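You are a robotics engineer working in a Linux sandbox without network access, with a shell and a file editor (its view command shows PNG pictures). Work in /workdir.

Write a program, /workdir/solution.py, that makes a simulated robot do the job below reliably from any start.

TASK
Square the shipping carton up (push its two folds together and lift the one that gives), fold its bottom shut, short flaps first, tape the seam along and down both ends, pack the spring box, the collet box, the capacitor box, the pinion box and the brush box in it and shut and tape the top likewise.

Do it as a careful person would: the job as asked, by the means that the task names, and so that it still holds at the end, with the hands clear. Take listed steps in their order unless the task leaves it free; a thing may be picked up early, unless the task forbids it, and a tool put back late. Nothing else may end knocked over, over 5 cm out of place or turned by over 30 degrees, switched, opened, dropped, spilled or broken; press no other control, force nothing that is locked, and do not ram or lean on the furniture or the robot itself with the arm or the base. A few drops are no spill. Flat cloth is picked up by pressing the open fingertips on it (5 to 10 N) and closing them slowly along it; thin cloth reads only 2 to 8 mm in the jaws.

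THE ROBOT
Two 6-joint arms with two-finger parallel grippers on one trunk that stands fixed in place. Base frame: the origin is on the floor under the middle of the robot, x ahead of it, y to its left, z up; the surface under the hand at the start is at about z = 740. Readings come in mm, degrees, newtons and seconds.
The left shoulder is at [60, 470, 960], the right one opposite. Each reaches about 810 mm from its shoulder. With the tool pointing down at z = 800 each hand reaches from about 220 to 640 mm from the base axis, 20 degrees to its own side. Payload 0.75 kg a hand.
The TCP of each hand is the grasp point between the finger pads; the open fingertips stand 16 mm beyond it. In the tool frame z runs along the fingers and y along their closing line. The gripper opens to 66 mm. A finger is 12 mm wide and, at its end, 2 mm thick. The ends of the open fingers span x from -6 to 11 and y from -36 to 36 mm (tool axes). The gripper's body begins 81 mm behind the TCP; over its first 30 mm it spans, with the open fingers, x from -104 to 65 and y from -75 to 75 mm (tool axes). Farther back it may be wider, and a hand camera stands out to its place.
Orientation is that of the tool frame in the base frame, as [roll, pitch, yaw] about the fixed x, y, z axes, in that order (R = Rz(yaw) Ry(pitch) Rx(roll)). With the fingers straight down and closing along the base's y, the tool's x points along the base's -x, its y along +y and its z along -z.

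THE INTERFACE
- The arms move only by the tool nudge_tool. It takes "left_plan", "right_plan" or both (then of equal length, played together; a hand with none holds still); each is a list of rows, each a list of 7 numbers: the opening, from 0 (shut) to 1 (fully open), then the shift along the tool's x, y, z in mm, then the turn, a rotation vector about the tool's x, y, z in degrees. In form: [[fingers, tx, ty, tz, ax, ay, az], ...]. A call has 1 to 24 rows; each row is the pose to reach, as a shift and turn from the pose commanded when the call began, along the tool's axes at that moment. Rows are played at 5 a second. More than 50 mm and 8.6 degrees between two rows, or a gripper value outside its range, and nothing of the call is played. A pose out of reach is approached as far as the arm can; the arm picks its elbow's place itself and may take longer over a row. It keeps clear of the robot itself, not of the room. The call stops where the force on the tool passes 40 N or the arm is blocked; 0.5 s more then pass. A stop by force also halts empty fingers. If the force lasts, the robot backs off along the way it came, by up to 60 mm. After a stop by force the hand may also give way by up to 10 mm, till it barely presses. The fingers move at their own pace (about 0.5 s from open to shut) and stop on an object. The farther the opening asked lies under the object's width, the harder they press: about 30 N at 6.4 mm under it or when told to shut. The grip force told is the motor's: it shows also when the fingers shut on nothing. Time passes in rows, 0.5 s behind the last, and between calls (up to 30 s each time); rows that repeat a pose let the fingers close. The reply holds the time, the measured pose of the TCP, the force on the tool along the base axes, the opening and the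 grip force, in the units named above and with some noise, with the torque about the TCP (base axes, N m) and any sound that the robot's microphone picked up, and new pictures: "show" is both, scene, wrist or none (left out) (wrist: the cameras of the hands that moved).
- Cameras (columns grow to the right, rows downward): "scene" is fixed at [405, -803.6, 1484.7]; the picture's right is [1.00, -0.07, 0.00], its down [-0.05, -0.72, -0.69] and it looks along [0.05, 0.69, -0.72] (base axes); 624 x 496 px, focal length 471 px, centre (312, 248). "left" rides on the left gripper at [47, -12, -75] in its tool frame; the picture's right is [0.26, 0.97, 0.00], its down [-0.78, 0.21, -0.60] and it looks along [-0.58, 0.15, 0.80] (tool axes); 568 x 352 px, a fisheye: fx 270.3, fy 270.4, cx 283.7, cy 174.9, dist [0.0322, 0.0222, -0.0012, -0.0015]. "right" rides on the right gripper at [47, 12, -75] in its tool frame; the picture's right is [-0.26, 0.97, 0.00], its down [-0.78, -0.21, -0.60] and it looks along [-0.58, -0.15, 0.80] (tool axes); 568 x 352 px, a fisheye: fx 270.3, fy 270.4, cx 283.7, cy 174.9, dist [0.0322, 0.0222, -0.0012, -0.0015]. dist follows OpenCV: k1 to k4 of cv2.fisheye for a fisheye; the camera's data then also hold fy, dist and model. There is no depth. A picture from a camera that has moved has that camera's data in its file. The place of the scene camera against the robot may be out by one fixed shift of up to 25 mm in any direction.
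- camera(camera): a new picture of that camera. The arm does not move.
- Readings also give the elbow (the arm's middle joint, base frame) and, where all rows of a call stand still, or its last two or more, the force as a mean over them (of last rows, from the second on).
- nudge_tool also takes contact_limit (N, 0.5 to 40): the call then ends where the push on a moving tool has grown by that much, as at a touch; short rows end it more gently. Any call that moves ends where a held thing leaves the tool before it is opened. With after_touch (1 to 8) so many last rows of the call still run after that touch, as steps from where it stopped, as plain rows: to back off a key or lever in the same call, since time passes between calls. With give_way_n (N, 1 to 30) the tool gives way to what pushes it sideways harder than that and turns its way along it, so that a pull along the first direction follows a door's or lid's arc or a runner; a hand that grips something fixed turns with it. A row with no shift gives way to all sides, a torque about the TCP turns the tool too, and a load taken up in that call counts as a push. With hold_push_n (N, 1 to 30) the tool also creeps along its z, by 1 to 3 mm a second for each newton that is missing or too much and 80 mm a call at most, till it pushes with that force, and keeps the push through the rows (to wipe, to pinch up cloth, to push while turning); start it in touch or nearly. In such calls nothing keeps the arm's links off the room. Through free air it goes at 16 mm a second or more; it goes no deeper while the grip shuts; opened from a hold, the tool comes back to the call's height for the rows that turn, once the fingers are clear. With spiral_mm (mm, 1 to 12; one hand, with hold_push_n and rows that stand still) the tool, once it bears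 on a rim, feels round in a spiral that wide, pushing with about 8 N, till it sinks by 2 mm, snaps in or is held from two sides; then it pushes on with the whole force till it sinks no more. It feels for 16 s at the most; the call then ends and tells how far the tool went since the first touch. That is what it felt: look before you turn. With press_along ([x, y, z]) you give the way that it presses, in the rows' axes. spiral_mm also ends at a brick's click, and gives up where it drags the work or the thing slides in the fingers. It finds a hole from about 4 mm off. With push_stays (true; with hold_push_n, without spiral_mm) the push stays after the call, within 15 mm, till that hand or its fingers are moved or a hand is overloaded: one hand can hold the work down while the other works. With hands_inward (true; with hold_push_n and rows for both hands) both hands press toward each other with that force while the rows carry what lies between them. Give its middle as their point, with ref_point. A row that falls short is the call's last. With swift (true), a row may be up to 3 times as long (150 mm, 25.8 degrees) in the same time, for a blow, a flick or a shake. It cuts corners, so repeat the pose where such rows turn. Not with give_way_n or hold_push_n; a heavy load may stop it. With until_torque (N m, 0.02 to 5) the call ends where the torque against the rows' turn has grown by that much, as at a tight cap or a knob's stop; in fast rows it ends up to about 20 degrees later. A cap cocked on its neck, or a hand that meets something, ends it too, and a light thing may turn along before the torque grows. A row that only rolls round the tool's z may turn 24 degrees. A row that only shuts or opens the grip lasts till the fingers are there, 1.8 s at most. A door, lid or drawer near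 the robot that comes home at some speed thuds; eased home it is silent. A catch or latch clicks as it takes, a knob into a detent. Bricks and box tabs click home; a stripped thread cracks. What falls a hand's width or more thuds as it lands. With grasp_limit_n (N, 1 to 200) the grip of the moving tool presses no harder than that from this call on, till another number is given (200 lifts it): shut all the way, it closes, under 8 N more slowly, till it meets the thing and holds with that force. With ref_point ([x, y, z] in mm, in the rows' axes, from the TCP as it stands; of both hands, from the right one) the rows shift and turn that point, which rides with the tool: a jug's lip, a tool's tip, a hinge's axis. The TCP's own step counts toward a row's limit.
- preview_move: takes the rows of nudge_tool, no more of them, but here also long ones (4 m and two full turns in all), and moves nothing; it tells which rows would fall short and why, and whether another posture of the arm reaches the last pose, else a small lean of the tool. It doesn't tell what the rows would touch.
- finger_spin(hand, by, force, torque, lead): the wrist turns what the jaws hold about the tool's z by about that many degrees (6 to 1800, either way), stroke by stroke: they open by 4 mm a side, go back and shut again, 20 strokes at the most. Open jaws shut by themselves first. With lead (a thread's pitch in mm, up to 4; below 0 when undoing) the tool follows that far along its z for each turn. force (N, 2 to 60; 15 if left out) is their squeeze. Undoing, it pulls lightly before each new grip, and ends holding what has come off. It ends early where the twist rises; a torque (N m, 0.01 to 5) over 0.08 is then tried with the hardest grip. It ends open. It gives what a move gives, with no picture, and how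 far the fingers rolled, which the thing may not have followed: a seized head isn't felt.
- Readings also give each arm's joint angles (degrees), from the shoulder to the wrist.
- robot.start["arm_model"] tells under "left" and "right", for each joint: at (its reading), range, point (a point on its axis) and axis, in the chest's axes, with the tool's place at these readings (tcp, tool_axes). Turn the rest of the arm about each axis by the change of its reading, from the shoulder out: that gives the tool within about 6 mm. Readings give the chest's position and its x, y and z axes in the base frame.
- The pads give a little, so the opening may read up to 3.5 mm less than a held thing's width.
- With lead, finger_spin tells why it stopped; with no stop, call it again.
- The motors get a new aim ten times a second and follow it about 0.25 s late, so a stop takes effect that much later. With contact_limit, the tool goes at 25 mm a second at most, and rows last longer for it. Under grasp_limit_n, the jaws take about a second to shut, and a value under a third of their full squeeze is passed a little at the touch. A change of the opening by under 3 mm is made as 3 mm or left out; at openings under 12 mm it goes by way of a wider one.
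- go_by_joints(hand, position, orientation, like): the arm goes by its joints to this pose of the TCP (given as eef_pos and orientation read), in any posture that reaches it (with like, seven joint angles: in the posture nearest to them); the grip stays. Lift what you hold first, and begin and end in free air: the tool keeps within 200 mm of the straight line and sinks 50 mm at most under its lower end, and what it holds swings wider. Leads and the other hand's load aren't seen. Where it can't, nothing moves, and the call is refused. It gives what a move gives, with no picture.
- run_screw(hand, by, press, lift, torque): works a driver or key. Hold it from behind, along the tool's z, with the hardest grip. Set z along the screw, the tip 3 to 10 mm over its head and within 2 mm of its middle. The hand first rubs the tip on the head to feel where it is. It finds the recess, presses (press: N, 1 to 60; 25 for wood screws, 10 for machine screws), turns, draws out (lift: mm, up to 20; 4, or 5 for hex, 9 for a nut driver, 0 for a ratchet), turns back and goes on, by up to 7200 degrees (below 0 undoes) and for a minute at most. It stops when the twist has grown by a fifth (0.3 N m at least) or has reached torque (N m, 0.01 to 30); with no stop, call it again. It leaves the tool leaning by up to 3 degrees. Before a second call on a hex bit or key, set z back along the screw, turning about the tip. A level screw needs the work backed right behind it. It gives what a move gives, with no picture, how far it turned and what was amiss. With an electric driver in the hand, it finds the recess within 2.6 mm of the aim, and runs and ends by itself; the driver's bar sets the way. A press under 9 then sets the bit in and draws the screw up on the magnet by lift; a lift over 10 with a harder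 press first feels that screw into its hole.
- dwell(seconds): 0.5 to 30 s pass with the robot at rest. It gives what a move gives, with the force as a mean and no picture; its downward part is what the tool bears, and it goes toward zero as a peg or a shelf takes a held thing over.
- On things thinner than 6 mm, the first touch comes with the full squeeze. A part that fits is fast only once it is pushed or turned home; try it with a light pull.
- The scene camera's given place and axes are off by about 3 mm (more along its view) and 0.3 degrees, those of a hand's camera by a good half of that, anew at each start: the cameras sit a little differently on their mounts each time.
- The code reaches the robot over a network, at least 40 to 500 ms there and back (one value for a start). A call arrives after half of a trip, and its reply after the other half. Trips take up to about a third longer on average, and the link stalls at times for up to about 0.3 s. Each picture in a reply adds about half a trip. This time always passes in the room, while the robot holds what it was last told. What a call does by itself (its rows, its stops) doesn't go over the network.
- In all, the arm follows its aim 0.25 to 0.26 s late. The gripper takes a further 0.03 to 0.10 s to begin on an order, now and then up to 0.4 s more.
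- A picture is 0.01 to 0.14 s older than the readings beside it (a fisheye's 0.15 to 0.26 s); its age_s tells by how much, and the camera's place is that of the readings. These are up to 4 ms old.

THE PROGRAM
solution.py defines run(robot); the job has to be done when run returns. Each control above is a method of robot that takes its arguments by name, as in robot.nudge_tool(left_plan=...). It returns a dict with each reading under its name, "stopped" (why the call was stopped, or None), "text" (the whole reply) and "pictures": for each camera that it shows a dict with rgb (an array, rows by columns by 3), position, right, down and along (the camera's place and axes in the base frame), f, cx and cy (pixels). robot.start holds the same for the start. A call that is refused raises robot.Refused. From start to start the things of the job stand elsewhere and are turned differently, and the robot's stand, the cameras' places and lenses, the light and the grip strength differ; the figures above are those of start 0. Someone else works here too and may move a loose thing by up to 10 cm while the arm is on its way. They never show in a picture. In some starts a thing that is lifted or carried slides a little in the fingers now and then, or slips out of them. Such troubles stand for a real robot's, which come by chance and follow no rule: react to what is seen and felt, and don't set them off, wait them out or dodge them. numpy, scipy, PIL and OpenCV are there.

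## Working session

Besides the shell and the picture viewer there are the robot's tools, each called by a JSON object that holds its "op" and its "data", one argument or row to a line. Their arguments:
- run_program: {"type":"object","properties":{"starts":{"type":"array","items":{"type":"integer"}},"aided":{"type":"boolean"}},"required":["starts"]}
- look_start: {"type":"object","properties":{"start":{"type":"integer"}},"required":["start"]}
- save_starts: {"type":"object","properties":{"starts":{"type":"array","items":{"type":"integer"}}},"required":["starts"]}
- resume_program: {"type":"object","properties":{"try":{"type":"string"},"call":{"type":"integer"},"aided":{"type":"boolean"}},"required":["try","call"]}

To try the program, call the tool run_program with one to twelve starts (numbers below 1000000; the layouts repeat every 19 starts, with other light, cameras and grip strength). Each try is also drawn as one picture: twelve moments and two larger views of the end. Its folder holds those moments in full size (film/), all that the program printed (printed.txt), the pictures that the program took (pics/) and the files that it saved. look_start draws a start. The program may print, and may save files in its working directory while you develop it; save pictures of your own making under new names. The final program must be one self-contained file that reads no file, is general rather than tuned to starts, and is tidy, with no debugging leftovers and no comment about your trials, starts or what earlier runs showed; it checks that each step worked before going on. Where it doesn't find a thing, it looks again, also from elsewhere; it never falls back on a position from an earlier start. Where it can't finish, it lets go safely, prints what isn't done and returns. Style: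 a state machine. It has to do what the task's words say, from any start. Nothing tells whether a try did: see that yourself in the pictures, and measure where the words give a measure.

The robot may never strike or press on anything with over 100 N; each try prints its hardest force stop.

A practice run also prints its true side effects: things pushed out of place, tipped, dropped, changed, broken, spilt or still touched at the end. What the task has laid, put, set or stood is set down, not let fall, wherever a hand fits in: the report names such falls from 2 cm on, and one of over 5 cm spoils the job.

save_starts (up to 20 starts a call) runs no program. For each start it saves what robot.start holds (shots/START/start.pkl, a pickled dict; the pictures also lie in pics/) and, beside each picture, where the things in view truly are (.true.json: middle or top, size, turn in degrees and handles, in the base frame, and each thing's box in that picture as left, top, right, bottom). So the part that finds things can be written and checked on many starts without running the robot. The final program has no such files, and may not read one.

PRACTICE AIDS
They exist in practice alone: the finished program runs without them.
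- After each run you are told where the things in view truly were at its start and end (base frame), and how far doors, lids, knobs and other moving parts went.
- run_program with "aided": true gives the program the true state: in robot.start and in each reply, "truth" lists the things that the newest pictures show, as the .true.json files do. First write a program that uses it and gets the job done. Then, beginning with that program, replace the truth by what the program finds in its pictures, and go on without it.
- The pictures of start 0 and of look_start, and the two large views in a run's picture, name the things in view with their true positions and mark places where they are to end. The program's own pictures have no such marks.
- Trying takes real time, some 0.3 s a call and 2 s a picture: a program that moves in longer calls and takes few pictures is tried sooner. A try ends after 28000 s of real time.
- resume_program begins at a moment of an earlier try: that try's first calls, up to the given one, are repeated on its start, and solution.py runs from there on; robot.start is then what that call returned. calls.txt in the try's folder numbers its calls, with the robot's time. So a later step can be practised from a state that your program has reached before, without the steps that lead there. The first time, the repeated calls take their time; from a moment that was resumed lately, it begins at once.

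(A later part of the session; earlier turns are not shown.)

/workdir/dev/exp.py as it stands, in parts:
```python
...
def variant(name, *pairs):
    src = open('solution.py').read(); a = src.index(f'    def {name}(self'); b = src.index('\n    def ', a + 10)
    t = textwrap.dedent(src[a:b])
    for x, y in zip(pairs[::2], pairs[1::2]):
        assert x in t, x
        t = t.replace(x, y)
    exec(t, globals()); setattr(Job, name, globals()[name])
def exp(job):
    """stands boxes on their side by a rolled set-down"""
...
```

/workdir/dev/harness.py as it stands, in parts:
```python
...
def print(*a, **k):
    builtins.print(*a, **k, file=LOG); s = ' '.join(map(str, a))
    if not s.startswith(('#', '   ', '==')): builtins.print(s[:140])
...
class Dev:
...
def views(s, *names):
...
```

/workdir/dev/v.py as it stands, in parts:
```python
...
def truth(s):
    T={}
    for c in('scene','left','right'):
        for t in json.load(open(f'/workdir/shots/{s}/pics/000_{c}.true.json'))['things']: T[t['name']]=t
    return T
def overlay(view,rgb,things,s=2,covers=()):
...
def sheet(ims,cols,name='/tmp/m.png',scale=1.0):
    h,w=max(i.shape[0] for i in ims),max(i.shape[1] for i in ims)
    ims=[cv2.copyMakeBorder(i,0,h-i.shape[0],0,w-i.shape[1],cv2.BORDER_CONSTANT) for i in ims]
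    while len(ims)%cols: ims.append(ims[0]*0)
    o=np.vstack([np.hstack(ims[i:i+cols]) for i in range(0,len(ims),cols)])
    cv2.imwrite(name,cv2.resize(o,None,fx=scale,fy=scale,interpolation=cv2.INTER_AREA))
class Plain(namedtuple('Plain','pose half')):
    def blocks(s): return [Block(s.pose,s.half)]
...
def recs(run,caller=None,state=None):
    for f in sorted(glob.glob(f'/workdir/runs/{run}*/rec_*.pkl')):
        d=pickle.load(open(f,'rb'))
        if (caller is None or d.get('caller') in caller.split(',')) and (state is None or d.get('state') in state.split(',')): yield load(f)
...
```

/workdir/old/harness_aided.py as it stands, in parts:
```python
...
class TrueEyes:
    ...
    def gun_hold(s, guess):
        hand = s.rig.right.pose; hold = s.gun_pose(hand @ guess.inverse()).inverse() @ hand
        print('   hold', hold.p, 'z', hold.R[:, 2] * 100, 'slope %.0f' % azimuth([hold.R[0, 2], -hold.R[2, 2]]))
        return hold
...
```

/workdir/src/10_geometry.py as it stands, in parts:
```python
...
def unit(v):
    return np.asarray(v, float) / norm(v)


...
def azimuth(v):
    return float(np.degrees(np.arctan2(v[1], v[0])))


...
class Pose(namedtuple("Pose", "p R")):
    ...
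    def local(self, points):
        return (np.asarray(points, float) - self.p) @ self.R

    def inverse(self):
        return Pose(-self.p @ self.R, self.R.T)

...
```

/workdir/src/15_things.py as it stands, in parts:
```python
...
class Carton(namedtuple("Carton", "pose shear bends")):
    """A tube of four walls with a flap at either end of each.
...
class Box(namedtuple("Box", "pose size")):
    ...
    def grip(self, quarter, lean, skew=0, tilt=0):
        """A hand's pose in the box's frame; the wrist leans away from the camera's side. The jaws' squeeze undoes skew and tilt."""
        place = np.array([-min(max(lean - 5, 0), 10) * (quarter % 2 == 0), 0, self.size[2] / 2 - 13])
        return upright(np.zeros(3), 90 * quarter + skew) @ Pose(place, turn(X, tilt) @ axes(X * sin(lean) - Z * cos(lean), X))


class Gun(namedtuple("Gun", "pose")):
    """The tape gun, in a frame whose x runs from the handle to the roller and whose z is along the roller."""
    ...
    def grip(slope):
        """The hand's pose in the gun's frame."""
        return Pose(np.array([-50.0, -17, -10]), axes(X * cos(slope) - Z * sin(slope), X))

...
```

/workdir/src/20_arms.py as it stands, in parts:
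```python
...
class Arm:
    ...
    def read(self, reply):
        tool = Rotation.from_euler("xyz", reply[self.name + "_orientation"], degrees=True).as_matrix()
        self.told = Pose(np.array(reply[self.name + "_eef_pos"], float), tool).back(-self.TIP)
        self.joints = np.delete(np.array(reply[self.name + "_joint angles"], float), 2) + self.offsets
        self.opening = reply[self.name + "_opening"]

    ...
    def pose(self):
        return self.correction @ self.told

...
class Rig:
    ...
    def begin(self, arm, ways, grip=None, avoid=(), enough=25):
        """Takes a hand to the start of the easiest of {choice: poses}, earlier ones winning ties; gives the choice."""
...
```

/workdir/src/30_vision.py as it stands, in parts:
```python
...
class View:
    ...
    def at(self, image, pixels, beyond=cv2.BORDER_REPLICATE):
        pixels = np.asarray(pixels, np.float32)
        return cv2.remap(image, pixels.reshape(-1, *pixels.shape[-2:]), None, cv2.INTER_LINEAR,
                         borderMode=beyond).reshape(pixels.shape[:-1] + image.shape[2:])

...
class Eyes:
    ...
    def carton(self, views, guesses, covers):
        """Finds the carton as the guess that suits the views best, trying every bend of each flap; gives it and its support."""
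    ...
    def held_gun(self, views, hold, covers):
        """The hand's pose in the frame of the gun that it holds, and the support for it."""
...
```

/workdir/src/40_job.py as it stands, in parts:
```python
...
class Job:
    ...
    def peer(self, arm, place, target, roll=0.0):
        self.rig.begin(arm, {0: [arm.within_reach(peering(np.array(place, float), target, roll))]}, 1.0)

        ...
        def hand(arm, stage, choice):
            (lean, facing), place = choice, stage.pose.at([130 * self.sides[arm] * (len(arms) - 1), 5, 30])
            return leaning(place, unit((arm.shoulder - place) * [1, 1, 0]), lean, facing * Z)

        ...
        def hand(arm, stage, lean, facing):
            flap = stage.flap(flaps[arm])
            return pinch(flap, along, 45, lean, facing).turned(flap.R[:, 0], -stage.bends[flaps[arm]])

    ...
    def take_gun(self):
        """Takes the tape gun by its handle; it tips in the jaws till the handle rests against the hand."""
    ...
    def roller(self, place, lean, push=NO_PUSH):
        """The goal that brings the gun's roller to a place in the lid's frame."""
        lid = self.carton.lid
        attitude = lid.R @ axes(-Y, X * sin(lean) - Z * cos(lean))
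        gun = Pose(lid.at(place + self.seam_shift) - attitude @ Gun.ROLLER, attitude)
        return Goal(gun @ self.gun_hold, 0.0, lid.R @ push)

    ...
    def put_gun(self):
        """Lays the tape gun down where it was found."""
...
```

```bash
cd /workdir; sed -n 1,81p dev/harness.py | cut -c1-260 | grep -n "gun\|hold" ; cat > /tmp/a.py <<'E'
exec(open('/workdir/dev/v.py').read())
for run in ('109_start50','109_start29','109_start37','109_start43'):
  for r in list(recs(run,state='tape'))[:1]:
    g=r.truth.get('tape gun') if isinstance(r.truth,dict) else None
    print(r.name, [k for k in r.truth]); print(g); print(r.arms[1].pose.p, r.arms[1].pose.R[:,2], r.arms[1].opening)
E
python /tmp/a.py | cut -c1-700
```

```text
50:def true_gun(T, guess):
51:    t = T['red tape gun']; c, h = np.array(t['centre']), np.array(t['handles'][0])
62:        t = T['red tape gun' if kind == 'gun' else kind + ' box']
63:        return f"{kind[:3]} {share:.2f} d{(thing.pose.p - t['centre'] - Dev.gauge).round().astype(int)} y{wrap(azimuth(thing.pose.R[:, 0]) - t['yaw'], 360 if kind == 'gun' else 90):.0f}"
75:    hand = s.rig.right.pose; out = f'{r[1]:.2f} hold{r[0].p.round()} s{azimuth([r[0].R[0, 2], -r[0].R[2, 2]]):.0f}'
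76:    if 'red tape gun' in Dev.T:
77:        g = hand @ r[0].inverse(); out += f' roller error {g.R.T @ (g.at(Gun.ROLLER) - true_gun(Dev.T, g).at(Gun.ROLLER))}'
109_start50:314 ['shipping carton', 'spring box', 'collet box', 'capacitor box', 'pinion box', 'brush box', 'red tape gun', 'shipping carton back bottom flap', 'shipping carton left bottom flap', 'shipping carton left wall', 'shipping carton back wall', 'shipping carton front bottom flap', 'shipping carton right bottom flap', 'shipping carton left top flap', 'shipping carton back top flap', 'shipping carton right wall', 'shipping carton front top flap', 'shipping carton right top flap']
None
[ 565.8 -256.  1193.4] [ 0.5  0.3 -0.8] 21.8
109_start29:238 ['shipping carton', 'spring box', 'collet box', 'capacitor box', 'pinion box', 'brush box', 'red tape gun', 'shipping carton back bottom flap', 'shipping carton left bottom flap', 'shipping carton left wall', 'shipping carton back wall', 'shipping carton front bottom flap', 'shipping carton right bottom flap', 'shipping carton left top flap', 'shipping carton back top flap', 'shipping carton right wall']
None
[ 566.5 -259.6 1187.1] [ 0.5  0.3 -0.8] 21.8
109_start37:238 ['shipping carton', 'spring box', 'shipping carton inside', 'collet box', 'capacitor box', 'pinion box', 'brush box', 'red tape gun', 'shipping carton left bottom flap', 'shipping carton back bottom flap', 'shipping carton left wall', 'shipping carton front bottom flap', 'shipping carton back wall', 'shipping carton right bottom flap', 'shipping carton left top flap', 'shipping carton back top flap', 'shipping carton right wall']
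None
[ 560.5 -263.1 1185.3] [ 0.5  0.3 -0.8] 21.7
109_start43:310 ['shipping carton', 'spring box', 'collet box', 'capacitor box', 'pinion box', 'brush box', 'red tape gun', 'shipping carton back bottom flap', 'shipping carton left bottom flap', 'shipping carton left wall', 'shipping carton back wall', 'shipping carton front bottom flap', 'shipping carton right bottom flap', 'shipping carton left top flap', 'shipping carton back top flap', 'shipping carton right wall']
None
[ 567.3 -264.7 1186.1] [ 0.5  0.3 -0.8] 21.6
```

```bash
cd /workdir; sed -n 50,56p dev/harness.py | cut -c1-260;  cat > /tmp/a.py <<'E'
exec(open('/workdir/dev/v.py').read())
ims=[]
for run in ('109_start50','109_start29','109_start37','109_start43'):
  for r in list(recs(run,state='tape'))[:1]:
    g=r.truth.get('red tape gun'); hand=r.arms[1].pose
    c,h=np.array(g['centre'])+r.gauge,np.array(g['handles'][0])+r.gauge
    print(r.name,{k:v for k,v in g.items() if k!='box'}); print('  centre in hand',hand.local(c),'handle',hand.local(h),'dir',unit(hand.local(c)-hand.local(h)))
    if run[-2:] in('50','29'):
        hold,share=r.E.held_gun(r.views,r.gun_hold,r.carton.blocks())
        gun=Gun(hand@hold.inverse()); print(share,hold.p,azimuth([hold.R[0,2],-hold.R[2,2]]))
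        ims+=[overlay(v,v.rgb,[('gun',gun)],1.3,r.carton.blocks()) for v in r.views]
sheet(ims,2)
E
python /tmp/a.py | cut -c1-500
```

```text
def true_gun(T, guess):
    t = T['red tape gun']; c, h = np.array(t['centre']), np.array(t['handles'][0])
    return Pose(c + Dev.gauge, axes(h - c, guess.R[:, 1]) @ axes(np.array([-94., -17, 0]), Y).T)
def gauged(T, expected):
    c = true_carton(T, expected); return c.moved(c.pose + Dev.gauge)
def versus(kind, thing, share):
    T = Dev.T
109_start50:314 {'name': 'red tape gun', 'centre': [579.0, -282.0, 1152.0], 'size': [307.0, 125.0, 58.0], 'yaw': -45.0, 'tilt': 89, 'foot_top_z': [990.0, 1313.0], 'handles': [[556.0, -261.0, 1242.0]]}
  centre in hand [ 30.1 -19.5  33.2] handle [-24.   -2.1 -43.2] dir [ 0.6 -0.2  0.8]
0.6938682914182006 [-51.2 -17.   -0.4] 57.10840293566952
109_start29:238 {'name': 'red tape gun', 'centre': [578.0, -284.0, 1144.0], 'size': [307.0, 125.0, 58.0], 'yaw': -46.0, 'tilt': 89, 'foot_top_z': [983.0, 1306.0], 'handles': [[556.0, -263.0, 1234.0]]}
  centre in hand [ 35.9 -20.6  31.3] handle [-17.7  -3.5 -45.2] dir [ 0.6 -0.2  0.8]
0.6995603148712857 [-53.4 -17.6  -6.5] 37.77917111397118
109_start37:238 {'name': 'red tape gun', 'centre': [576.0, -286.0, 1149.0], 'size': [307.0, 125.0, 58.0], 'yaw': -25.0, 'tilt': 93, 'foot_top_z': [987.0, 1312.0], 'handles': [[551.0, -267.0, 1239.0]]}
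  centre in hand [ 23.9 -21.2  31.3] handle [-24.   -3.4 -49.2] dir [ 0.5 -0.2  0.8]
109_start43:310 {'name': 'red tape gun', 'centre': [581.0, -279.0, 1142.0], 'size': [307.0, 125.0, 58.0], 'yaw': -31.0, 'tilt': 92, 'foot_top_z': [980.0, 1304.0], 'handles': [[557.0, -260.0, 1232.0]]}
  centre in hand [ 29.8 -19.8  36.8] handle [-20.5  -2.9 -42.1] dir [ 0.5 -0.2  0.8]
```

View /tmp/m.png

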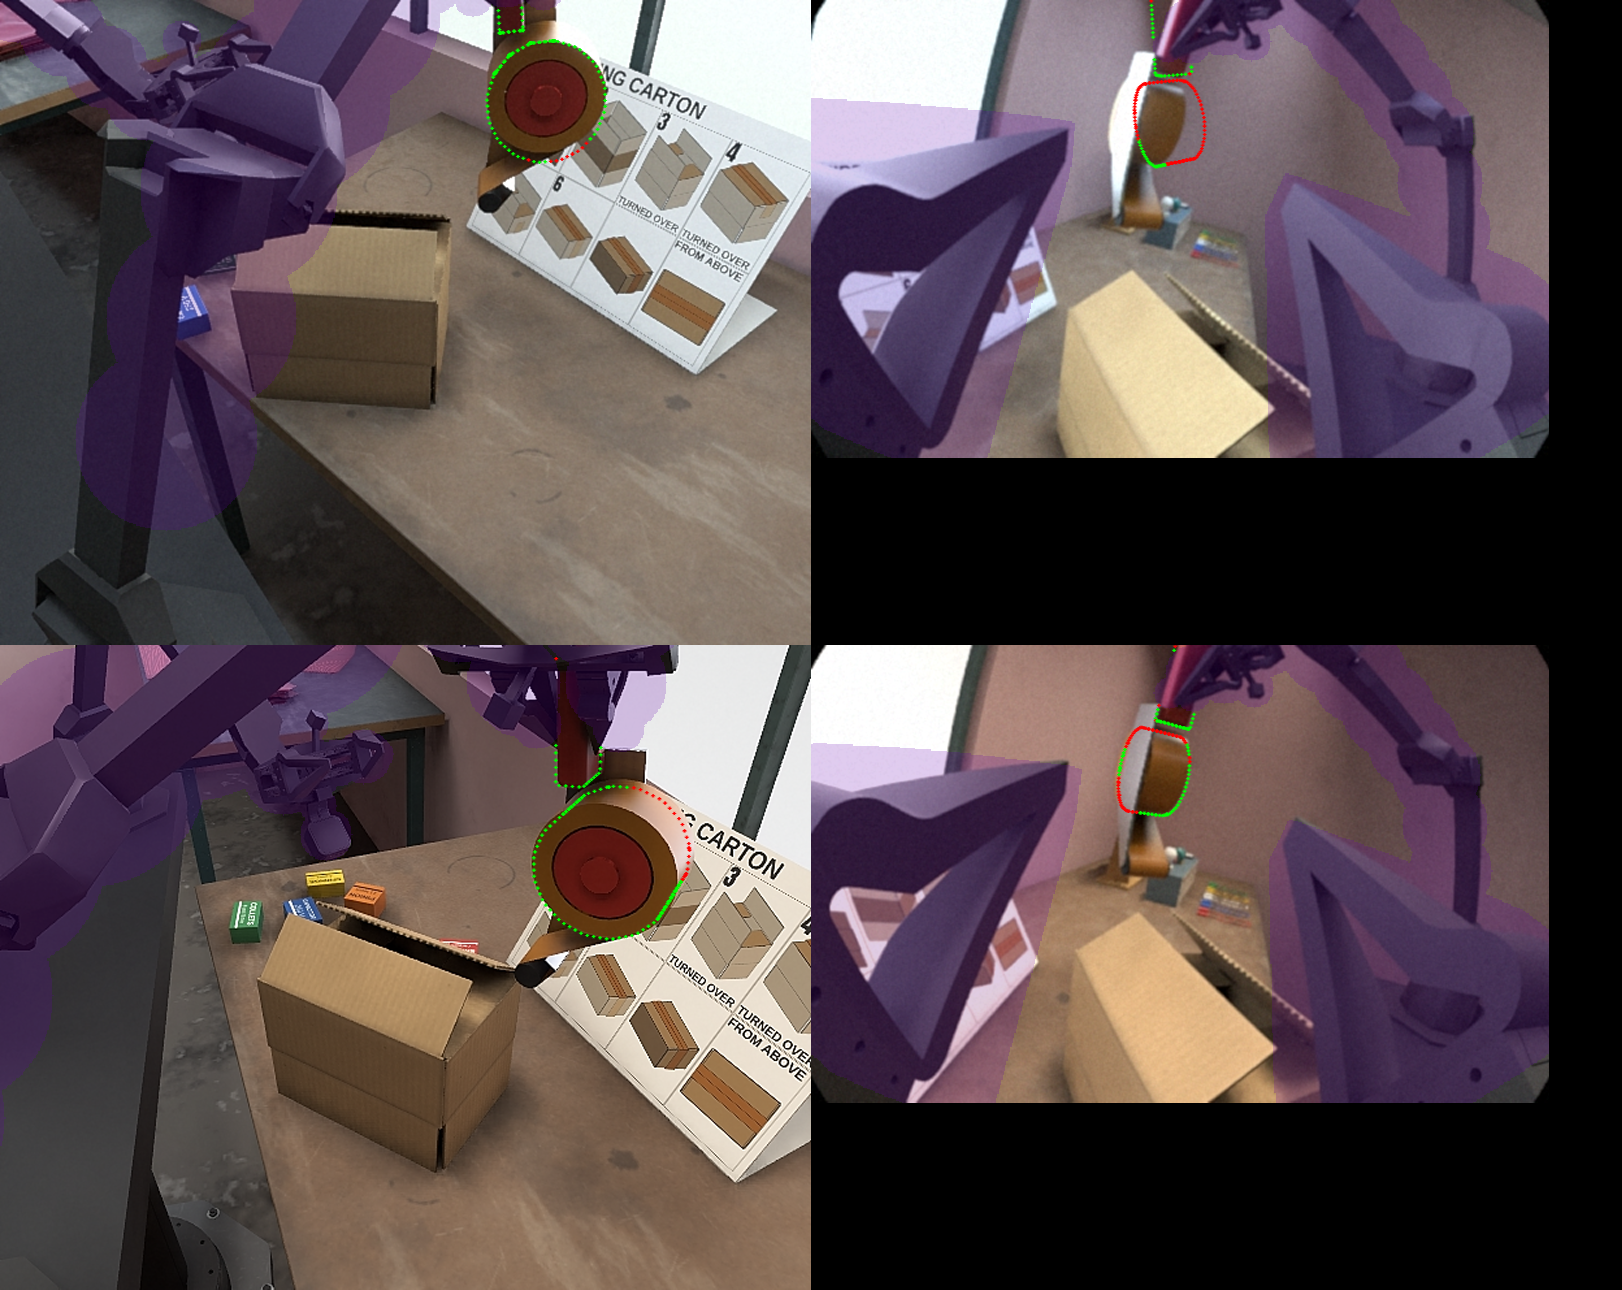

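```bash
cd /workdir; cat dev/build.py; cat dev/exp.py; sed -n 100,175p dev/harness.py | cut -c1-240
```

```text
"""build.py [final] | build.py dev [key=value ...]   keys: resume=RUN:STATE[#n] stop=STATE truth=0/1"""
import sys,glob,pickle,os
src=''.join(open(f).read() for f in sorted(glob.glob('/workdir/src/*.py')))
a=sys.argv[1:]
if a and a[0]=='dev':
    cfg=dict(x.split('=',1) for x in a[1:])
    if 'resume' in cfg:
        run,name=cfg['resume'].split(':'); run=glob.glob(f'/workdir/runs/{run}*')[0]
        fs=sorted(glob.glob(f'{run}/ck_*_{name}.pkl')) or sorted(glob.glob(f'{run}/ck_{name}_*.pkl'))
        cfg['resume']=fs[int(cfg.get('nth',0))]; print('try',run[9:],'call',int(os.path.basename(cfg['resume']).split('_')[1]))
    src+='\n\nCFG = '+repr(cfg)+'\n'+open('/workdir/dev/harness.py').read()
    if cfg.get('at','').startswith('exp'): src+='\n'+open('/workdir/dev/exp.py').read()
open('/workdir/solution.py','w').write(src)
compile(src,'solution.py','exec')
import inspect as _i, textwrap
def variant(name, *pairs):
    src = open('solution.py').read(); a = src.index(f'    def {name}(self'); b = src.index('\n    def ', a + 10)
    t = textwrap.dedent(src[a:b])
    for x, y in zip(pairs[::2], pairs[1::2]):
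        assert x in t, x
        t = t.replace(x, y)
    exec(t, globals()); setattr(Job, name, globals()[name])
def exp(job):
    """stands boxes on their side by a rolled set-down"""
    rng = np.random.default_rng(int(CFG.get('seed', 0))); dropped = set(); inner = Job.set_down
    def set_down(s, hand, height):
        arm, name = s.held[:2]
        if name not in dropped and arm is s.right and name != 'pinion':
            dropped.add(name)
            s.rig.move({arm: (hand + 190 * Z if height == 180 else hand + 80 * Z) + np.r_[rng.uniform(-15, 15, 2), 0]})
            if True: s.rig.move({arm: s.carton.pose.inverse().inverse() @ Pose(np.array([-150., 190, 30]), s.carton.pose.R.T @ arm.target.R) + 90 * Z}); s.rig.move({arm: arm.target - 130 * Z})
            for sign in (1, -1):
                try:
                    s.rig.move({arm: arm.target.turned(arm.target.R[:, 0], sign * 50)}); break
                except Unreachable: pass
            s.rig.jaws({arm: 1.0}, 4); s.rig.jaws({arm: 0.0}, 5)
            T = truth_of(s.rig.call('camera', camera='scene')); T.update(truth_of(s.rig.call('camera', camera='right')))
            for k, t in T.items():
                if name in k: print('DROP', name, s.carton.pose.local(t['centre']).round(), t['tilt'])
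            raise Setback('slipped')
        inner(s, hand, height)
    Job.set_down = set_down
    job.run()
        pickle.dump(dict(state=Dev.state, caller=sys._getframe(1).f_code.co_name, pics=pics, truth=T, gauge=Dev.gauge, table=s.table, scene=plain(s.scene_correction),
                         last={k: v for k, v in s.rig.robot.last.items() if k not in ('pictures', 'truth', 'text')}, calib=[(a.offsets, a.base) for a in s.rig.arms],
                         **{k: plain(getattr(job, k)) for k in ('carton', 'guesses', 'boxes', 'gun', 'gun_hold', 'taped')}), open(f'rec_{s.rig.robot.n:04d}.pkl', 'wb'))
    return out
Eyes.views = views
class Stop(BaseException): pass
def note(job, what):
    rig = job.rig
    if callable(what):
        Dev.state = name = what.__name__; job.tries[name] -= 1; save(job, name); job.tries[name] += 1
        if name != 'inspect': print(f"== #{rig.robot.n} t={rig.robot.last['clock']:.0f} r={time.time() - Dev.t0:.0f} {name}")
        if name == CFG.get('stop') and rig.robot.n > Dev.n0:
            Dev.stops = getattr(Dev, 'stops', 0) + 1
            if Dev.stops > int(CFG.get('after', 0)): raise Stop
        return
    out = f'#{rig.robot.n} {what} '
    out += ' '.join(f"{a.name[0]}{(a.pose.p - a.target.p).round().astype(int)}o{a.opening:.0f}" for a in rig.arms if np.abs(a.aim - job.PARKED).max() > 1 and a.name[0] in CFG.get('arms', 'lr'))
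    T = truth_of(rig.robot.last)
    try: c = gauged(T, job.carton); out += ' ' + show(c) * (show(c) != getattr(Dev, 'shown', '')); Dev.shown = show(c)
    except Exception as e: c = None
    if job.gun_hold is not None and c and 'red tape gun' in T:
        g = c.lid.inverse() @ true_gun(T, job.right.pose @ job.gun_hold.inverse())
        out += f" roller{g.at(Gun.ROLLER).round().astype(int)} lean{azimuth([-g.R[2, 0], g.R[0, 0]]):.0f}"
        h = (c.lid @ g).inverse() @ job.right.pose; out += f" hold{h.p.round().astype(int)} s{azimuth([h.R[0, 2], -h.R[2, 2]]):.0f}"
    if isinstance(what, tuple) and what[1:2] and str(what[1]) + ' box' in T and c and what[0] == 'down':
        t = T[what[1] + ' box']; out += f" box{c.pose.local(t['centre'] + Dev.gauge).round().astype(int)} y{wrap(t['yaw'] - c.yaw, 90):.0f} t{t.get('tilt')}"
    for name in CFG.get('snap', '').split(',') if CFG.get('snap') and Dev.state in CFG.get('snapin', Dev.state) else []:
        cv2.imwrite(f'snap_{rig.robot.n:04d}_{name}.png', np.asarray(rig.call('camera', camera=name)['pictures'][name]['rgb'])[:, :, ::-1])
    print(out, *[h[:40] for h in rig.robot.heard]); rig.robot.heard.clear()
Job.note = note
_play = Rig.play; PLAYS = open('plays.txt', 'w', buffering=1)
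def play(s, tracks, **o):
    _play(s, tracks, **o)
    for a in tracks:
        sent = a.posture(a.sent + a.base) + a.offsets
        PLAYS.write(repr((s.robot.n, Dev.state, a.name, bool(a.synced), a.load is not None, *[np.round(v, 3).tolist() for v in (a.aim, a.drift, a.trim, a.push, a.joints, sent)])) + '\n')
Rig.play = play
Rig.note = lambda s, what: note(Dev.job, what)
def save(job, name):
    rig = job.rig; robot, obs = rig.robot, rig.obstacles; rig.robot = rig.obstacles = None
    pickle.dump((job, Dev.gauge), open(f'ck_{robot.n:04d}_{name}.pkl', 'wb')); rig.robot, rig.obstacles = robot, obs
class Loader(pickle.Unpickler):
    def find_class(s, m, n): return globals()[n] if n in globals() and not m.startswith(('numpy', 'scipy', 'builtins', 'collections')) else super().find_class(m, n)
def run(robot):
    import types
    m = sys.modules.get(Job.__module__)
    if m is None or getattr(m, 'Job', None) is not Job:
        m = sys.modules[Job.__module__] = types.ModuleType(Job.__module__); m.__dict__.update(globals())
    Dev.t0 = time.time()
    if 'resume' in CFG:
        Dev.n0 = int(CFG['resume'].split('/')[-1].split('_')[1])
        job, Dev.gauge = Loader(open(CFG['resume'], 'rb')).load(); job.rig.robot = Counted(robot, Dev.n0)
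        job.rig.obstacles = lambda: job.clutter() + (job.carton.blocks() if job.carton else [])
        fresh = Job(types.SimpleNamespace(start={**robot.start, 'pictures': {'scene': {'position': [0, 0, 0]}}})); job.__dict__ = {**fresh.__dict__, **job.__dict__}; job.eyes.__dict__ = {**fresh.eyes.__dict__, **job.eyes.__dict__}
        job.rig.__dict__ = {**fresh.rig.__dict__, **job.rig.__dict__}
        for a in job.rig.arms: a.__dict__ = {**Arm(a.name, robot.start).__dict__, **a.__dict__}
    else: job = Job(Counted(robot))
    Dev.job = job
    try: globals()[CFG['at']](job) if 'at' in CFG else job.run()
    except Stop: pass
    print('\n' * 0 + f'end r={time.time() - Dev.t0:.0f} cpu={time.process_time():.0f}')
```

```bash
cd /workdir; sed -n 1,290p src/30_vision.py
```

```text
# ---------------------------------------------------------------- pictures

def ramp(value, low, high):
    return np.clip((value - low) / (high - low), 0, 1)


def cast(blocks, origin, rays):
    """For each ray, the distance to the first block that it meets, that block's number and the normal there."""
    turns = np.array([block.pose.R for block in blocks], np.float32)
    starts = np.array([block.pose.local(origin) for block in blocks], np.float32)[:, :, None]
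    halves = np.array([block.half for block in blocks], np.float32)[:, :, None]
    inverse = 1 / (turns.transpose(0, 2, 1) @ rays.T.astype(np.float32) + np.float32(1e-9))
    middle, spread = -starts * inverse, halves * np.abs(inverse)
    enter = (middle - spread).max(1)
    enter[(enter > (middle + spread).min(1)) | (enter < 0)] = 1e6
    first, each = enter.argmin(0), np.arange(len(rays))
    return enter[first, each], first, turns[first, :, (middle - spread)[first, :, each].argmax(1)]


class View:
    """A picture, its camera, and the maps of colour that tell the things apart.

    The camera lies off its given pose by a shift and a turn `x`, which are known to within `spread`.
    """

    HUES = {"brush": (6, 0.22), "pinion": (45, 0.33), "spring": (84, 0.24), "collet": (146, 0.1), "capacitor": (232, 0.1),
            "handle": (6, 0.22), "tape": (62, 0.42)}
    FINGER = np.array([[8, -1, 2], [8, 5, 2], [31, -1, -58], [31, 26, -58], [33, -1, -80], [33, 38, -80]], float)

    def __init__(self, name, picture, correction, arms):
        self.name = name
        given = Pose(np.array(picture["position"], float), axes(picture["along"], np.array(picture["right"], float)))
        self.pose = self.given = correction @ given
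        self.x, self.spread = np.zeros(6), np.repeat((0.7, 0.07) if name == "scene" else (1.5, 0.35), 3)
        self.focal = np.array([picture["f"], picture.get("fy", picture["f"])], float)
        self.centre = np.array([picture["cx"], picture["cy"]], float) - 0.5
        self.warp = None if picture.get("dist") is None else np.r_[1, picture["dist"]][::-1]
        rgb = np.asarray(picture["rgb"], np.float32)
        self.size = np.array(rgb.shape[1::-1])
        red, green, blue = np.log(cv2.GaussianBlur(rgb, (0, 0), 0.7) + 12).transpose(2, 0, 1)
        self.light, self.chroma = (red + green + blue) / 3, np.dstack([red - green, green - blue])
        self.clear = self.unhidden(arms)
        self.table, self.tints = np.array([0.18, 0.15]), {}

    def make(self, x):
        return Pose(self.given.p + x[:3], from_vector(x[3:]) @ self.given.R)

    def adjust(self, x):
        self.x, self.pose = x, self.make(x)

    def project(self, points, pose=None):
        local = (pose or self.pose).local(points)
        if self.warp is None:
            return self.centre + self.focal * local[..., :2] / np.maximum(local[..., 2:], 1)
        radius = np.hypot(local[..., :1], local[..., 1:2]) + 1e-9
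        angle = np.arctan2(radius, local[..., 2:])
        return self.centre + self.focal * local[..., :2] / radius * angle * np.polyval(self.warp, np.minimum(angle, 1.5) ** 2)

    def rays(self, pixels):
        flat = (pixels - self.centre) / self.focal
        radius = np.hypot(flat[:, :1], flat[:, 1:]) + 1e-9
        angle = np.arctan(radius)
        for _ in range(0 if self.warp is None else 5):
            angle = radius / np.polyval(self.warp, np.minimum(angle, 1.5) ** 2)
        return np.hstack([flat / radius * np.sin(angle), np.cos(angle)]) @ self.pose.R.T

    def unhidden(self, arms):
        """1 where no part of the robot is in the picture."""
        clear = np.ones(self.size[::-1], np.float32)
        for arm in arms:
            if arm.name == self.name:
                for side in (1, -1):
                    corners = (self.FINGER + Y * arm.opening / 2) * [1, side, 1]
                    corners = arm.pose.at(np.vstack([corners, corners * [-1, 1, 1]]))
                    points = np.linspace(corners[:, None], corners, 6).reshape(-1, 3)
                    cv2.fillConvexPoly(clear, cv2.convexHull(self.project(points).astype(np.int32)), 0)
                continue
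            for *place, radius in arm.balls(arm.joints, laden=False):
                if self.pose.local(place)[2] > radius:
                    pixel = self.project(place)
                    cv2.circle(clear, pixel.astype(int), int(self.focal[0] * (radius + 6) / self.pose.local(place)[2]), 0, -1)
        return clear

    def at(self, image, pixels, beyond=cv2.BORDER_REPLICATE):
        pixels = np.asarray(pixels, np.float32)
        return cv2.remap(image, pixels.reshape(-1, *pixels.shape[-2:]), None, cv2.INTER_LINEAR,
                         borderMode=beyond).reshape(pixels.shape[:-1] + image.shape[2:])

    def shows(self, pixels):
        return self.at(self.clear, pixels, cv2.BORDER_CONSTANT) > 0.99

    def table_chroma(self, covers):
        """The chroma at places on the table that look bare."""
        points = np.array(list(itertools.product(range(380, 620, 10), range(-600, 330, 10), [TABLE])))
        pixels = self.project(points)
        bare = self.shows(pixels)
        if covers:
            bare &= cast([Block(block.pose, block.half + 15) for block in covers], self.pose.p, self.rays(pixels))[0] > 1e5
        chroma = self.at(self.chroma, pixels)[bare]
        return chroma[(chroma.min(1) > 0.06) & (chroma.max(1) < 0.45)]

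    def tint(self, kind):
        """How much each pixel has the colour of a kind of thing: 0 for not at all, 1 or more for plainly."""
        if kind not in self.tints:
            chroma = self.chroma - self.table
            if kind == "carton":
                tint = ramp(chroma @ [-0.5, 1], 0.01, 0.13) * ramp(chroma[..., 0], -0.4, -0.25)
            elif kind == "gun":
                tint = np.maximum(self.tint("handle"), self.tint("tape hue"))
            elif kind in BOXES:
                tint = np.maximum(self.tint(kind + " hue"), self.tint("glare"))
            elif kind in ("table", "glare"):
                unlike = np.linalg.norm(chroma, axis=2)
                light = self.light - np.median(self.light[unlike <= max(0.05, unlike.min())])
                tint = ramp(unlike, 0.12, 0.06) * ramp(light, -0.8, -0.5) if kind == "table" else ramp(unlike, 0.07, 0.15) * ramp(light, 0, 0.15)
            else:
                hue, least = self.HUES[kind.split()[0]]
                a, b = (chroma + [0.17, 0.13]).transpose(2, 0, 1)
                tint = 3 * ramp(np.hypot(a, b), least, least + 0.48) * ramp(np.abs(wrap(np.degrees(np.arctan2(b, a)) - hue)), 26, 16)
                tint = cv2.morphologyEx(tint, cv2.MORPH_CLOSE, np.ones((3, 3)))
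            self.tints[kind] = tint.astype(np.float32)
        return self.tints[kind]


# ---------------------------------------------------------------- fitting shapes to pictures

Edges = namedtuple("Edges", "block local pixel normal outline")


def places(blocks, number, local):
    origins, turns = np.array([block.pose.p for block in blocks]), np.array([block.pose.R * block.half for block in blocks])
    return origins[number] + np.einsum("nij,nj->ni", turns[number], local)


def edge_points(blocks, spacing):
    """Points on all edges: the block's number, the place as a share of its half size and the edge's direction."""
    rows = []
    for (number, block), axis in itertools.product(enumerate(blocks), range(3)):
        count = int(2 * block.half[axis] / spacing)
        along = np.outer((2 * np.arange(count) + 1) / max(count, 1) - 1, np.eye(3)[axis])
        for a, b in itertools.product((1, -1), repeat=2):
            local = along + [(0, a, b), (a, 0, b), (a, b, 0)][axis]
            rows.append(np.column_stack([np.full(count, number), local, np.tile(block.pose.R[:, axis], (count, 1))]))
    rows = np.vstack(rows)
    return rows[:, 0].astype(int), rows[:, 1:4], rows[:, 4:]


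def edges_in(view, kind, blocks, covers=(), masked=True):
    """The points where a view should show a thing's outline, with the normal outward, or a carton's inner edges."""
    number, local, direction = edge_points(blocks, 9 if kind == "carton" else 5)
    points = places(blocks, number, local)
    pixel = view.project(points)
    keep = np.flatnonzero(view.shows(pixel) if masked else view.pose.local(points)[:, 2] > 0)
    depth = cast(blocks + list(covers), view.pose.p, view.rays(pixel[keep]))[0]
    keep = keep[depth > np.linalg.norm(points[keep] - view.pose.p, axis=1) - 2]
    tangent = view.project(points[keep] + direction[keep]) - pixel[keep]
    normal = tangent[:, ::-1] * [1, -1] / (np.linalg.norm(tangent, axis=1, keepdims=True) + 1e-9)
    beside = pixel[keep] + np.array([-3.5, -0.7, 0.7, 3.5])[:, None, None] * normal
    depth, _, face = cast(blocks, view.pose.p, view.rays(beside.reshape(-1, 2)))
    depth, face = depth.reshape(4, len(keep)), face.reshape(4, len(keep), 3)
    hit = depth < 1e5
    outline = (hit[0] == hit[1]) & (hit[2] == hit[3]) & (hit[1] != hit[2])
    inner = hit.all(0) & ((np.abs((face[0] * face[3]).sum(1)) < 0.87) | (np.abs(depth[1] - depth[2]) > 25))
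    useful = outline | inner & (kind == "carton")
    normal[hit[3] & outline] *= -1
    return Edges(number[keep][useful], local[keep][useful], pixel[keep][useful], normal[useful], outline[useful])


def contrasts(view, kind, edges, reach):
    """How strongly the picture shows each edge at each whole offset along its normal; brightly lit card has little colour."""
    if not len(edges.block):
        return np.zeros((0, 2 * reach + 1))
    across = np.arange(-reach - 3, reach + 4)[:, None] * edges.normal[:, None]
    along = np.array([-1.5, 0, 1.5])[:, None, None, None] * (edges.normal[:, None, ::-1] * [1, -1])
    pixels = edges.pixel[:, None] + across + along

    def drop(image, weights):
        return ndimage.correlate1d(view.at(image, pixels).mean(0), weights, axis=1)[:, 3:-3]

    step = [0.25, 0.35, 0.4, 0, -0.4, -0.35, -0.25]
    outline = np.maximum(drop(view.tint(kind), step), 0.7 * ramp(drop(view.light, step), 0.1, 0.45) if kind == "carton" else 0)
    inner = np.tanh(np.abs(drop(view.light, [0.1, 0.35, 0.55, 0, -0.55, -0.35, -0.1])) / 0.25)
    shown = ndimage.minimum_filter1d(view.shows(pixels[1]), 5, axis=1)[:, 3:-3]
    return np.where(edges.outline[:, None], outline, 0.8 * inner) * shown


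def evidence(views, kind, thing, covers=()):
    """For each point on a thing's edges: its block, whether it is on the outline, and whether its view confirms it."""
    blocks = thing.blocks()
    edges = [edges_in(view, kind, blocks, covers) for view in views]
    confirmed = [contrasts(view, kind, found, 2).max(1) > 0.3 for view, found in zip(views, edges)]
    return np.concatenate([e.block for e in edges]), np.concatenate([e.outline for e in edges]), np.concatenate(confirmed)


def support(views, kind, thing, covers=()):
    """The share of a thing's outline that the views confirm. A scrap counts for little, the gun's handle for half."""
    block, outline, confirmed = evidence(views, kind, thing, covers)
    parts = [outline & (block == 0), outline & (block > 0)] if kind == "gun" else [outline]
    return np.mean([confirmed[part].sum() / (part.sum() + 5) for part in parts])


def merit(views, carton, covers):
    """How many of the pictures' edges a carton explains, less those that it claims in vain."""
    edges = [edges_in(view, "carton", carton.blocks(), covers) for view in views]
    return sum((np.minimum(contrasts(view, "carton", found, 3).max(1), 0.8) - 0.35) @ np.where(found.outline, 1, 0.5)
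               for view, found in zip(views, edges))


def fit(views, kind, make, spread, reaches, covers=()):
    """Adjusts a thing and the cameras till its edges lie on those in the pictures.

    `make` builds the thing from numbers that are 0 to within `spread`; edges are sought within `reaches` pixels.
    """
    count = len(spread)
    spread = np.concatenate([spread] + [view.spread for view in views])
    x = np.concatenate([np.zeros(count)] + [view.x for view in views])
    for reach in reaches:
        shapes = [make(x[:count] + step).blocks() for step in np.vstack([np.zeros(count), 0.1 * np.eye(count)])]
        slopes, misses, weights = [], [], []
        for index, view in enumerate(views):
            edges = edges_in(view, kind, shapes[0], covers)
            points = [places(shape, edges.block, edges.local) for shape in shapes]
            moved = [view.project(p) for p in points[1:]]
            moved += [view.project(points[0], view.make(view.x + step)) for step in 0.1 * np.eye(6)]
            slope = np.zeros((len(edges.block), len(x)))
            slope[:, np.r_[:count, count + 6 * index + np.arange(6)]] = ((moved - edges.pixel) * edges.normal).sum(2).T / 0.1
            offsets, seen = np.arange(-reach, reach + 1), contrasts(view, kind, edges, reach)
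            best = (np.minimum(seen, 0.8 + 0.2 * seen) * np.exp(-(offsets / reach) ** 2)).argmax(1)
            strength = seen[np.arange(len(best)), best]
            peak = np.maximum(seen - 0.5 * strength[:, None], 0) * (np.abs(offsets - offsets[best, None]) <= 2)
            slopes.append(slope)
            misses.append(peak @ offsets / (peak.sum(1) + 1e-9))
            weights.append(ramp(strength, 0.15, 0.6) * np.where(edges.outline, 1, 0.5))
        slopes, misses, weights = np.vstack(slopes), np.concatenate(misses), np.concatenate(weights)
        change, scale = np.zeros(len(x)), max(reach / 4, 0.8)
        for tolerance in (2 * scale, scale, scale):
            trusted = slopes.T * weights / (1 + ((misses - slopes @ change) / tolerance) ** 2) / (1.5 * scale) ** 2
            change = np.linalg.solve(trusted @ slopes + np.diag(spread ** -2), trusted @ misses - x / spread ** 2)
        x = x + change
        for view, part in zip(views, x[count:].reshape(-1, 6)):
            view.adjust(part)
    return make(x[:count])


def search(views, kind, thing, radius, turns, count=3):
    """Slides and turns a thing over the table; gives it at the few places where its outline suits the views best."""
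    stride = 12 if kind == "carton" else 7
    steps = np.arange(-radius, radius + 1, stride)
    shifts = np.array(list(itertools.product(steps, steps, [0])), float)
    scores, turned = np.zeros((len(turns), len(shifts))), [thing.moved(thing.pose.turned(Z, angle)) for angle in turns]
    for view in views:
        blur = np.clip(0.6 * stride * view.focal[0] / norm(thing.pose.p - view.pose.p), 1.5, 7)
        tint = cv2.GaussianBlur(np.minimum(view.tint(kind), 1), (0, 0), blur)
        for score, option in zip(scores, turned):
            blocks = option.blocks()
            edges = edges_in(view, kind, blocks, masked=False)
            some = np.flatnonzero(edges.outline)[::edges.outline.sum() // 50 + 1]
            if len(some):
                pixels = view.project(places(blocks, edges.block[some], edges.local[some]) + shifts[:, None])
                inside, outside = (view.at(tint, pixels + side * 1.3 * blur * edges.normal[some]) for side in (-1, 1))
                score += ((inside - outside) * view.shows(pixels)).mean(1)
    found = []
    for _ in range(count):
        angle, place = np.unravel_index(scores.argmax(), scores.shape)
        found.append(turned[angle].moved(turned[angle].pose + shifts[place]))
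        scores[np.ix_(np.abs(np.array(turns) - turns[angle]) < 20, np.linalg.norm(shifts - shifts[place], axis=1) < 30)] = -9
    return found


def spots(views, kind, height):
    """Where patches of a thing's colour lie if they are at that height over the work area, the largest first."""
    found = []
    for view in views:
        _, _, stats, centres = cv2.connectedComponentsWithStats((view.tint(kind + " hue") * view.clear > 0.6).astype(np.uint8))
        rays = view.rays(centres[1:])
        distances = (height - view.pose.p[2]) / np.minimum(rays[:, 2], -0.01)
        found += zip(stats[1:, 4] * (distances / view.focal[0]) ** 2, view.pose.p + distances[:, None] * rays)
    chosen = []
    for area, place in sorted(found, key=lambda spot: -spot[0]):
        if area > 250 and 180 < place[0] < 850 and -850 < place[1] < 550 and all(norm(place - other) > 25 for other in chosen):
            chosen.append(place)
    return chosen


class Eyes:
    """Takes pictures and finds the things in them."""

    SURE, PLAIN, FAINT = 0.9, 0.8, 0.6
```

```bash
cd /workdir; cp dev/exp.py dev/exp_drop.py; python - <<'E'
s=open('/workdir/dev/exp.py').read()
s=s[:s.index('def exp(job)')]+'''def exp(job):
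    rig, left, right = job.rig, job.left, job.right
    Dev.state = 'tape'
    for k in range(2):
        if k == 1: variant('take_gun', 'max(22 - 3 * self.tries["take_gun"], 12)', '200', 'self.gun.pose @ Gun.grip(72), None', 'self.gun.pose @ (Gun.grip(60) + 15 * X), None')
        job.take_gun()
        job.eyes.views('right')
        end, job.seam_shift = Carton.LENGTH / 2 + Carton.BOARD, np.zeros(3)
        way = [job.roller(*goal) for goal in (([end + 40, 0, 75], 8), ([end + 30, 0, -55], 8))]
        rig.begin(right, {0: [goal.pose for goal in way]})
        for place in ((400, 100, 1080), (290, -20, 1080)):
            job.peer(left, place, right.pose.at(right.contact / 2))
            job.eyes.held_gun(job.eyes.views('scene', 'left', 'right')[:2], job.gun_hold, job.carton.blocks())
        job.put_gun()
'''
open('/workdir/dev/exp.py','w').write(s)
E
python dev/build.py dev resume=109_start50:take_gun at=exp; grep -n "def peer" -A16 src/40_job.py
```

```text
try runs/109_start50 call 299
15:def peering(place, target, roll=0.0):
16-    """The hand whose camera looks at a target from a place."""
17-    sight = unit(np.subtract(target, place))
18-    attitude = axes(sight, -sight * [1, 1, 0]) @ turn(Z, roll) @ turn(Y, 22)
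19-    return Pose(place + attitude @ [-47, 0, 91], attitude)
20-
21-
22-def astray(thing, other, distance, angle):
23-    return norm(thing.pose.p - other.pose.p) > distance or thing.pose.angle_to(other.pose) > angle
24-
25-
26-class Job:
27-    """The state machine. A state does one step; `decide` names the next from what has been seen and felt since."""
28-
29-    WORK, WORK_YAW = np.array([445.0, -160.0]), -45.0
30-    PARKED = np.array([-25, -45, 120, 0, 85, 0.0])
31-    TRIES = {"clear": 14, "pack": 12, "seek": 8, "place": 7}
--
181:    def peer(self, arm, place, target, roll=0.0):
182-        self.rig.begin(arm, {0: [arm.within_reach(peering(np.array(place, float), target, roll))]}, 1.0)
183-
184-    def survey(self):
185-        """Finds the flat carton, and the errors of cameras and arms from how the hands see it."""
186-        rig, eyes, again = self.rig, self.eyes, self.tries["survey"] - 1
187-        for arm in rig.arms:
188-            rig.travel(arm, self.PARKED + [-20 * (again % 3), 0, -15 * (again % 2), 0, 0, 0], grip=1.0)
189-        scene, = eyes.views("scene")
190-        eyes.balance([scene], ())
191-        flat = Carton(upright([460, -220, TABLE + 6.6], -80) @ Pose(np.zeros(3), turn(X, 90)), 2.0, (0.0,) * 8)
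192-        carton, share = eyes.locate([scene], "carton", flat, radius=240, turns=range(-48, 49, 8))
193-        if share < eyes.FAINT:
194-            raise Setback("the flat carton is not in sight")
195-        eyes.balance([scene], carton.blocks())
196-        shots = {arm: [] for arm in rig.arms}
197-        for arm, side in self.sides.items():
```

{"op": "resume_program", "data": {
  "try": "runs/109_start50",
  "call": 299,
  "aided": true
}}

```text
start 50: the program ran to its end; ended at 928 s after 74 calls; force stops 0; side effects: none; picture: runs/110_start50/film.png
truly, at the start (base frame, mm): shipping carton middle [449.0, -268.0, 742.0], turned -82.0 degrees; spring box middle [457.0, 69.0, 753.0], turned 81.0 degrees; shipping carton inside top [407.0, -275.0, 818.0], turned -82.0 degrees; collet box middle [375.0, 127.0, 755.0], turned -21.0 degrees; capacitor box middle [316.0, 30.0, 756.0], turned 90.0 degrees; pinion box middle [400.0, -22.0, 758.0], turned 121.0 degrees; brush box middle [567.0, -12.0, 752.0], turned 170.0 degrees; shipping carton back bottom flap middle [385.0, -429.0, 751.0], turned to 0.0 degrees (shut 90.0, open 0.0); shipping carton back wall middle [470.0, -417.0, 751.0], turned to 178.0 degrees (shut 90.0, open 0.0); shipping carton right bottom flap middle [394.0, -464.0, 744.0], turned to -0.0 degrees (shut 90.0, open 0.0); shipping carton right wall middle [476.0, -452.0, 744.0], turned to 2.0 degrees (shut 90.0, open 0.0); shipping carton back top flap middle [556.0, -404.0, 751.0], turned to 0.0 degrees (shut 90.0, open 0.0); shipping carton front bottom flap middle [363.0, -281.0, 742.0], turned to 0.0 degrees (shut 90.0, open 0.0); shipping carton right top flap middle [557.0, -439.0, 744.0],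 turned to -0.0 degrees (shut 90.0, open 0.0); shipping carton left bottom flap middle [362.0, -246.0, 748.0], turned to 0.0 degrees (shut 90.0, open 0.0); shipping carton left wall middle [444.0, -234.0, 748.0], turned to 2.0 degrees (shut 90.0, open 0.0)
truly, at the end (base frame, mm): shipping carton middle [386.0, -217.0, 864.0], turned -41.0 degrees; spring box middle [428.0, 194.0, 753.0], turned 0.0 degrees; shipping carton inside top [437.0, -159.0, 906.0], turned -41.0 degrees; collet box middle [375.0, 127.0, 755.0], turned -21.0 degrees; capacitor box middle [296.0, 33.0, 756.0], turned 81.0 degrees; pinion box middle [561.0, 165.0, 758.0], turned 79.0 degrees; brush box middle [506.0, 191.0, 752.0], turned 60.0 degrees; red tape gun middle [660.0, -640.0, 769.0], turned 2.0 degrees; shipping carton right wall middle [524.0, -235.0, 864.0], turned to 87.4 degrees (shut 90.0, open 0.0); shipping carton right top flap middle [524.0, -236.0, 782.0], turned to -0.0 degrees (shut 90.0, open 0.0)
truly, parts that move: shipping carton back bottom flap turns from 90 (shut) to 0 (open) degrees: 0 at the start, -9.3 to 90.4 on the way, 53 at the end; shipping carton back wall turns from 90 (shut) to 0 (open) degrees: 178 at the start, 45 to 178 on the way, 92.6 at the end; shipping carton right bottom flap turns from 90 (shut) to 0 (open) degrees: -0 at the start, -2.8 to 143.2 on the way, 88.8 at the end; shipping carton right wall turns from 90 (shut) to 0 (open) degrees: 2 at the start, 2 to 135 on the way, 87.4 at the end; shipping carton back top flap turns from 90 (shut) to 0 (open) degrees: 0 at the start, 0 to 3.1 on the way, 0.9 at the end; shipping carton front bottom flap turns from 90 (shut) to 0 (open) degrees: 0 at the start, -1.5 to 87.1 on the way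, 50.9 at the end; shipping carton right top flap turns from 90 (shut) to 0 (open) degrees: -0 at the start, -0 to -0 on the way, -0 at the end; shipping carton left bottom flap turns from 90 (shut) to 0 (open) degrees: 0 at the start, -1.5 to 143.5 on the way, 88.7 at the end
end r=138 cpu=4
```

```bash
cd /workdir; cat runs/110_start50/log.txt | cut -c1-200; cat > /tmp/a.py <<'E'
exec(open('/workdir/dev/v.py').read())
ims=[]
for r in recs('110_start50'):
    if r.gun_hold is None: continue
    g=r.truth.get('red tape gun'); hand=r.arms[1].pose
    if g is None: print('no truth'); continue
    gun=Gun(hand@r.gun_hold.inverse())
    c,h=np.array(g['centre'])+r.gauge,np.array(g['handles'][0])+r.gauge
    print(r.name,hand.local(c),hand.local(h))
    for v in r.views:
        if v.name=='left' or v.name=='right' and len(ims)%4<2: ims.append(overlay(v,v.rgb,[('gun',gun)],0.85,r.carton.blocks()))
sheet(ims,4)
E
python /tmp/a.py
```

```text
   locate han 0.95 at [ 680. -636.  769.] ? 
#306 gripped l[-1  1  1]o66 r[ 3  0 -1]o22 C[ 442 -157  864] y-41 t0 w87 b89/53/89/51
   held_gun 0.70 hold[-50. -17.  -4.] s57 roller error [16.9 -5.2 65.5] 
   held_gun 0.74 hold[-49. -17.   1.] s39 roller error [ 5.5 -1.3  4.9] 
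#332 down r[ 5 -4 13]o22 C[ 442 -157  864] y-41 t1 w87 b86/55/100/52 roller[ 635 -145 -151] lean83 hold[-46 -20 -11] s65
   locate han 0.92 at [ 677. -640.  769.] ? 
   locate han 0.95 at [ 677. -640.  769.] ? 
#343 gripped r[ 1 -1  1]o22 
   held_gun 0.68 hold[-36. -17.   2.] s62 roller error [11.2 -3.  43.1] 
   held_gun 0.73 hold[-36. -17.   4.] s50 roller error [ 4.6 -2.5  8. ] 
#369 down r[ 5 -3 13]o22  roller[ 624 -151 -151] lean83 hold[-33 -19  -9] s65
   locate han 0.92 at [ 664. -640.  769.] ? 
end r=138 cpu=4
110_start50:309 [ 33.6 -19.5  30.4] [-19.8  -1.3 -46.2]
110_start50:316 [ 29.5 -20.2  32. ] [-24.4  -1.8 -43.4]
110_start50:325 [ 30.1 -19.3  32.4] [-24.4  -2.1 -43.8]
110_start50:346 [ 29.5 -18.4  15.2] [-38.5  -1.1 -48.2]
110_start50:353 [ 24.8 -19.7  18.5] [-41.3  -2.5 -47.2]
110_start50:362 [ 24.9 -19.6  19.7] [-41.6  -2.2 -47. ]
```

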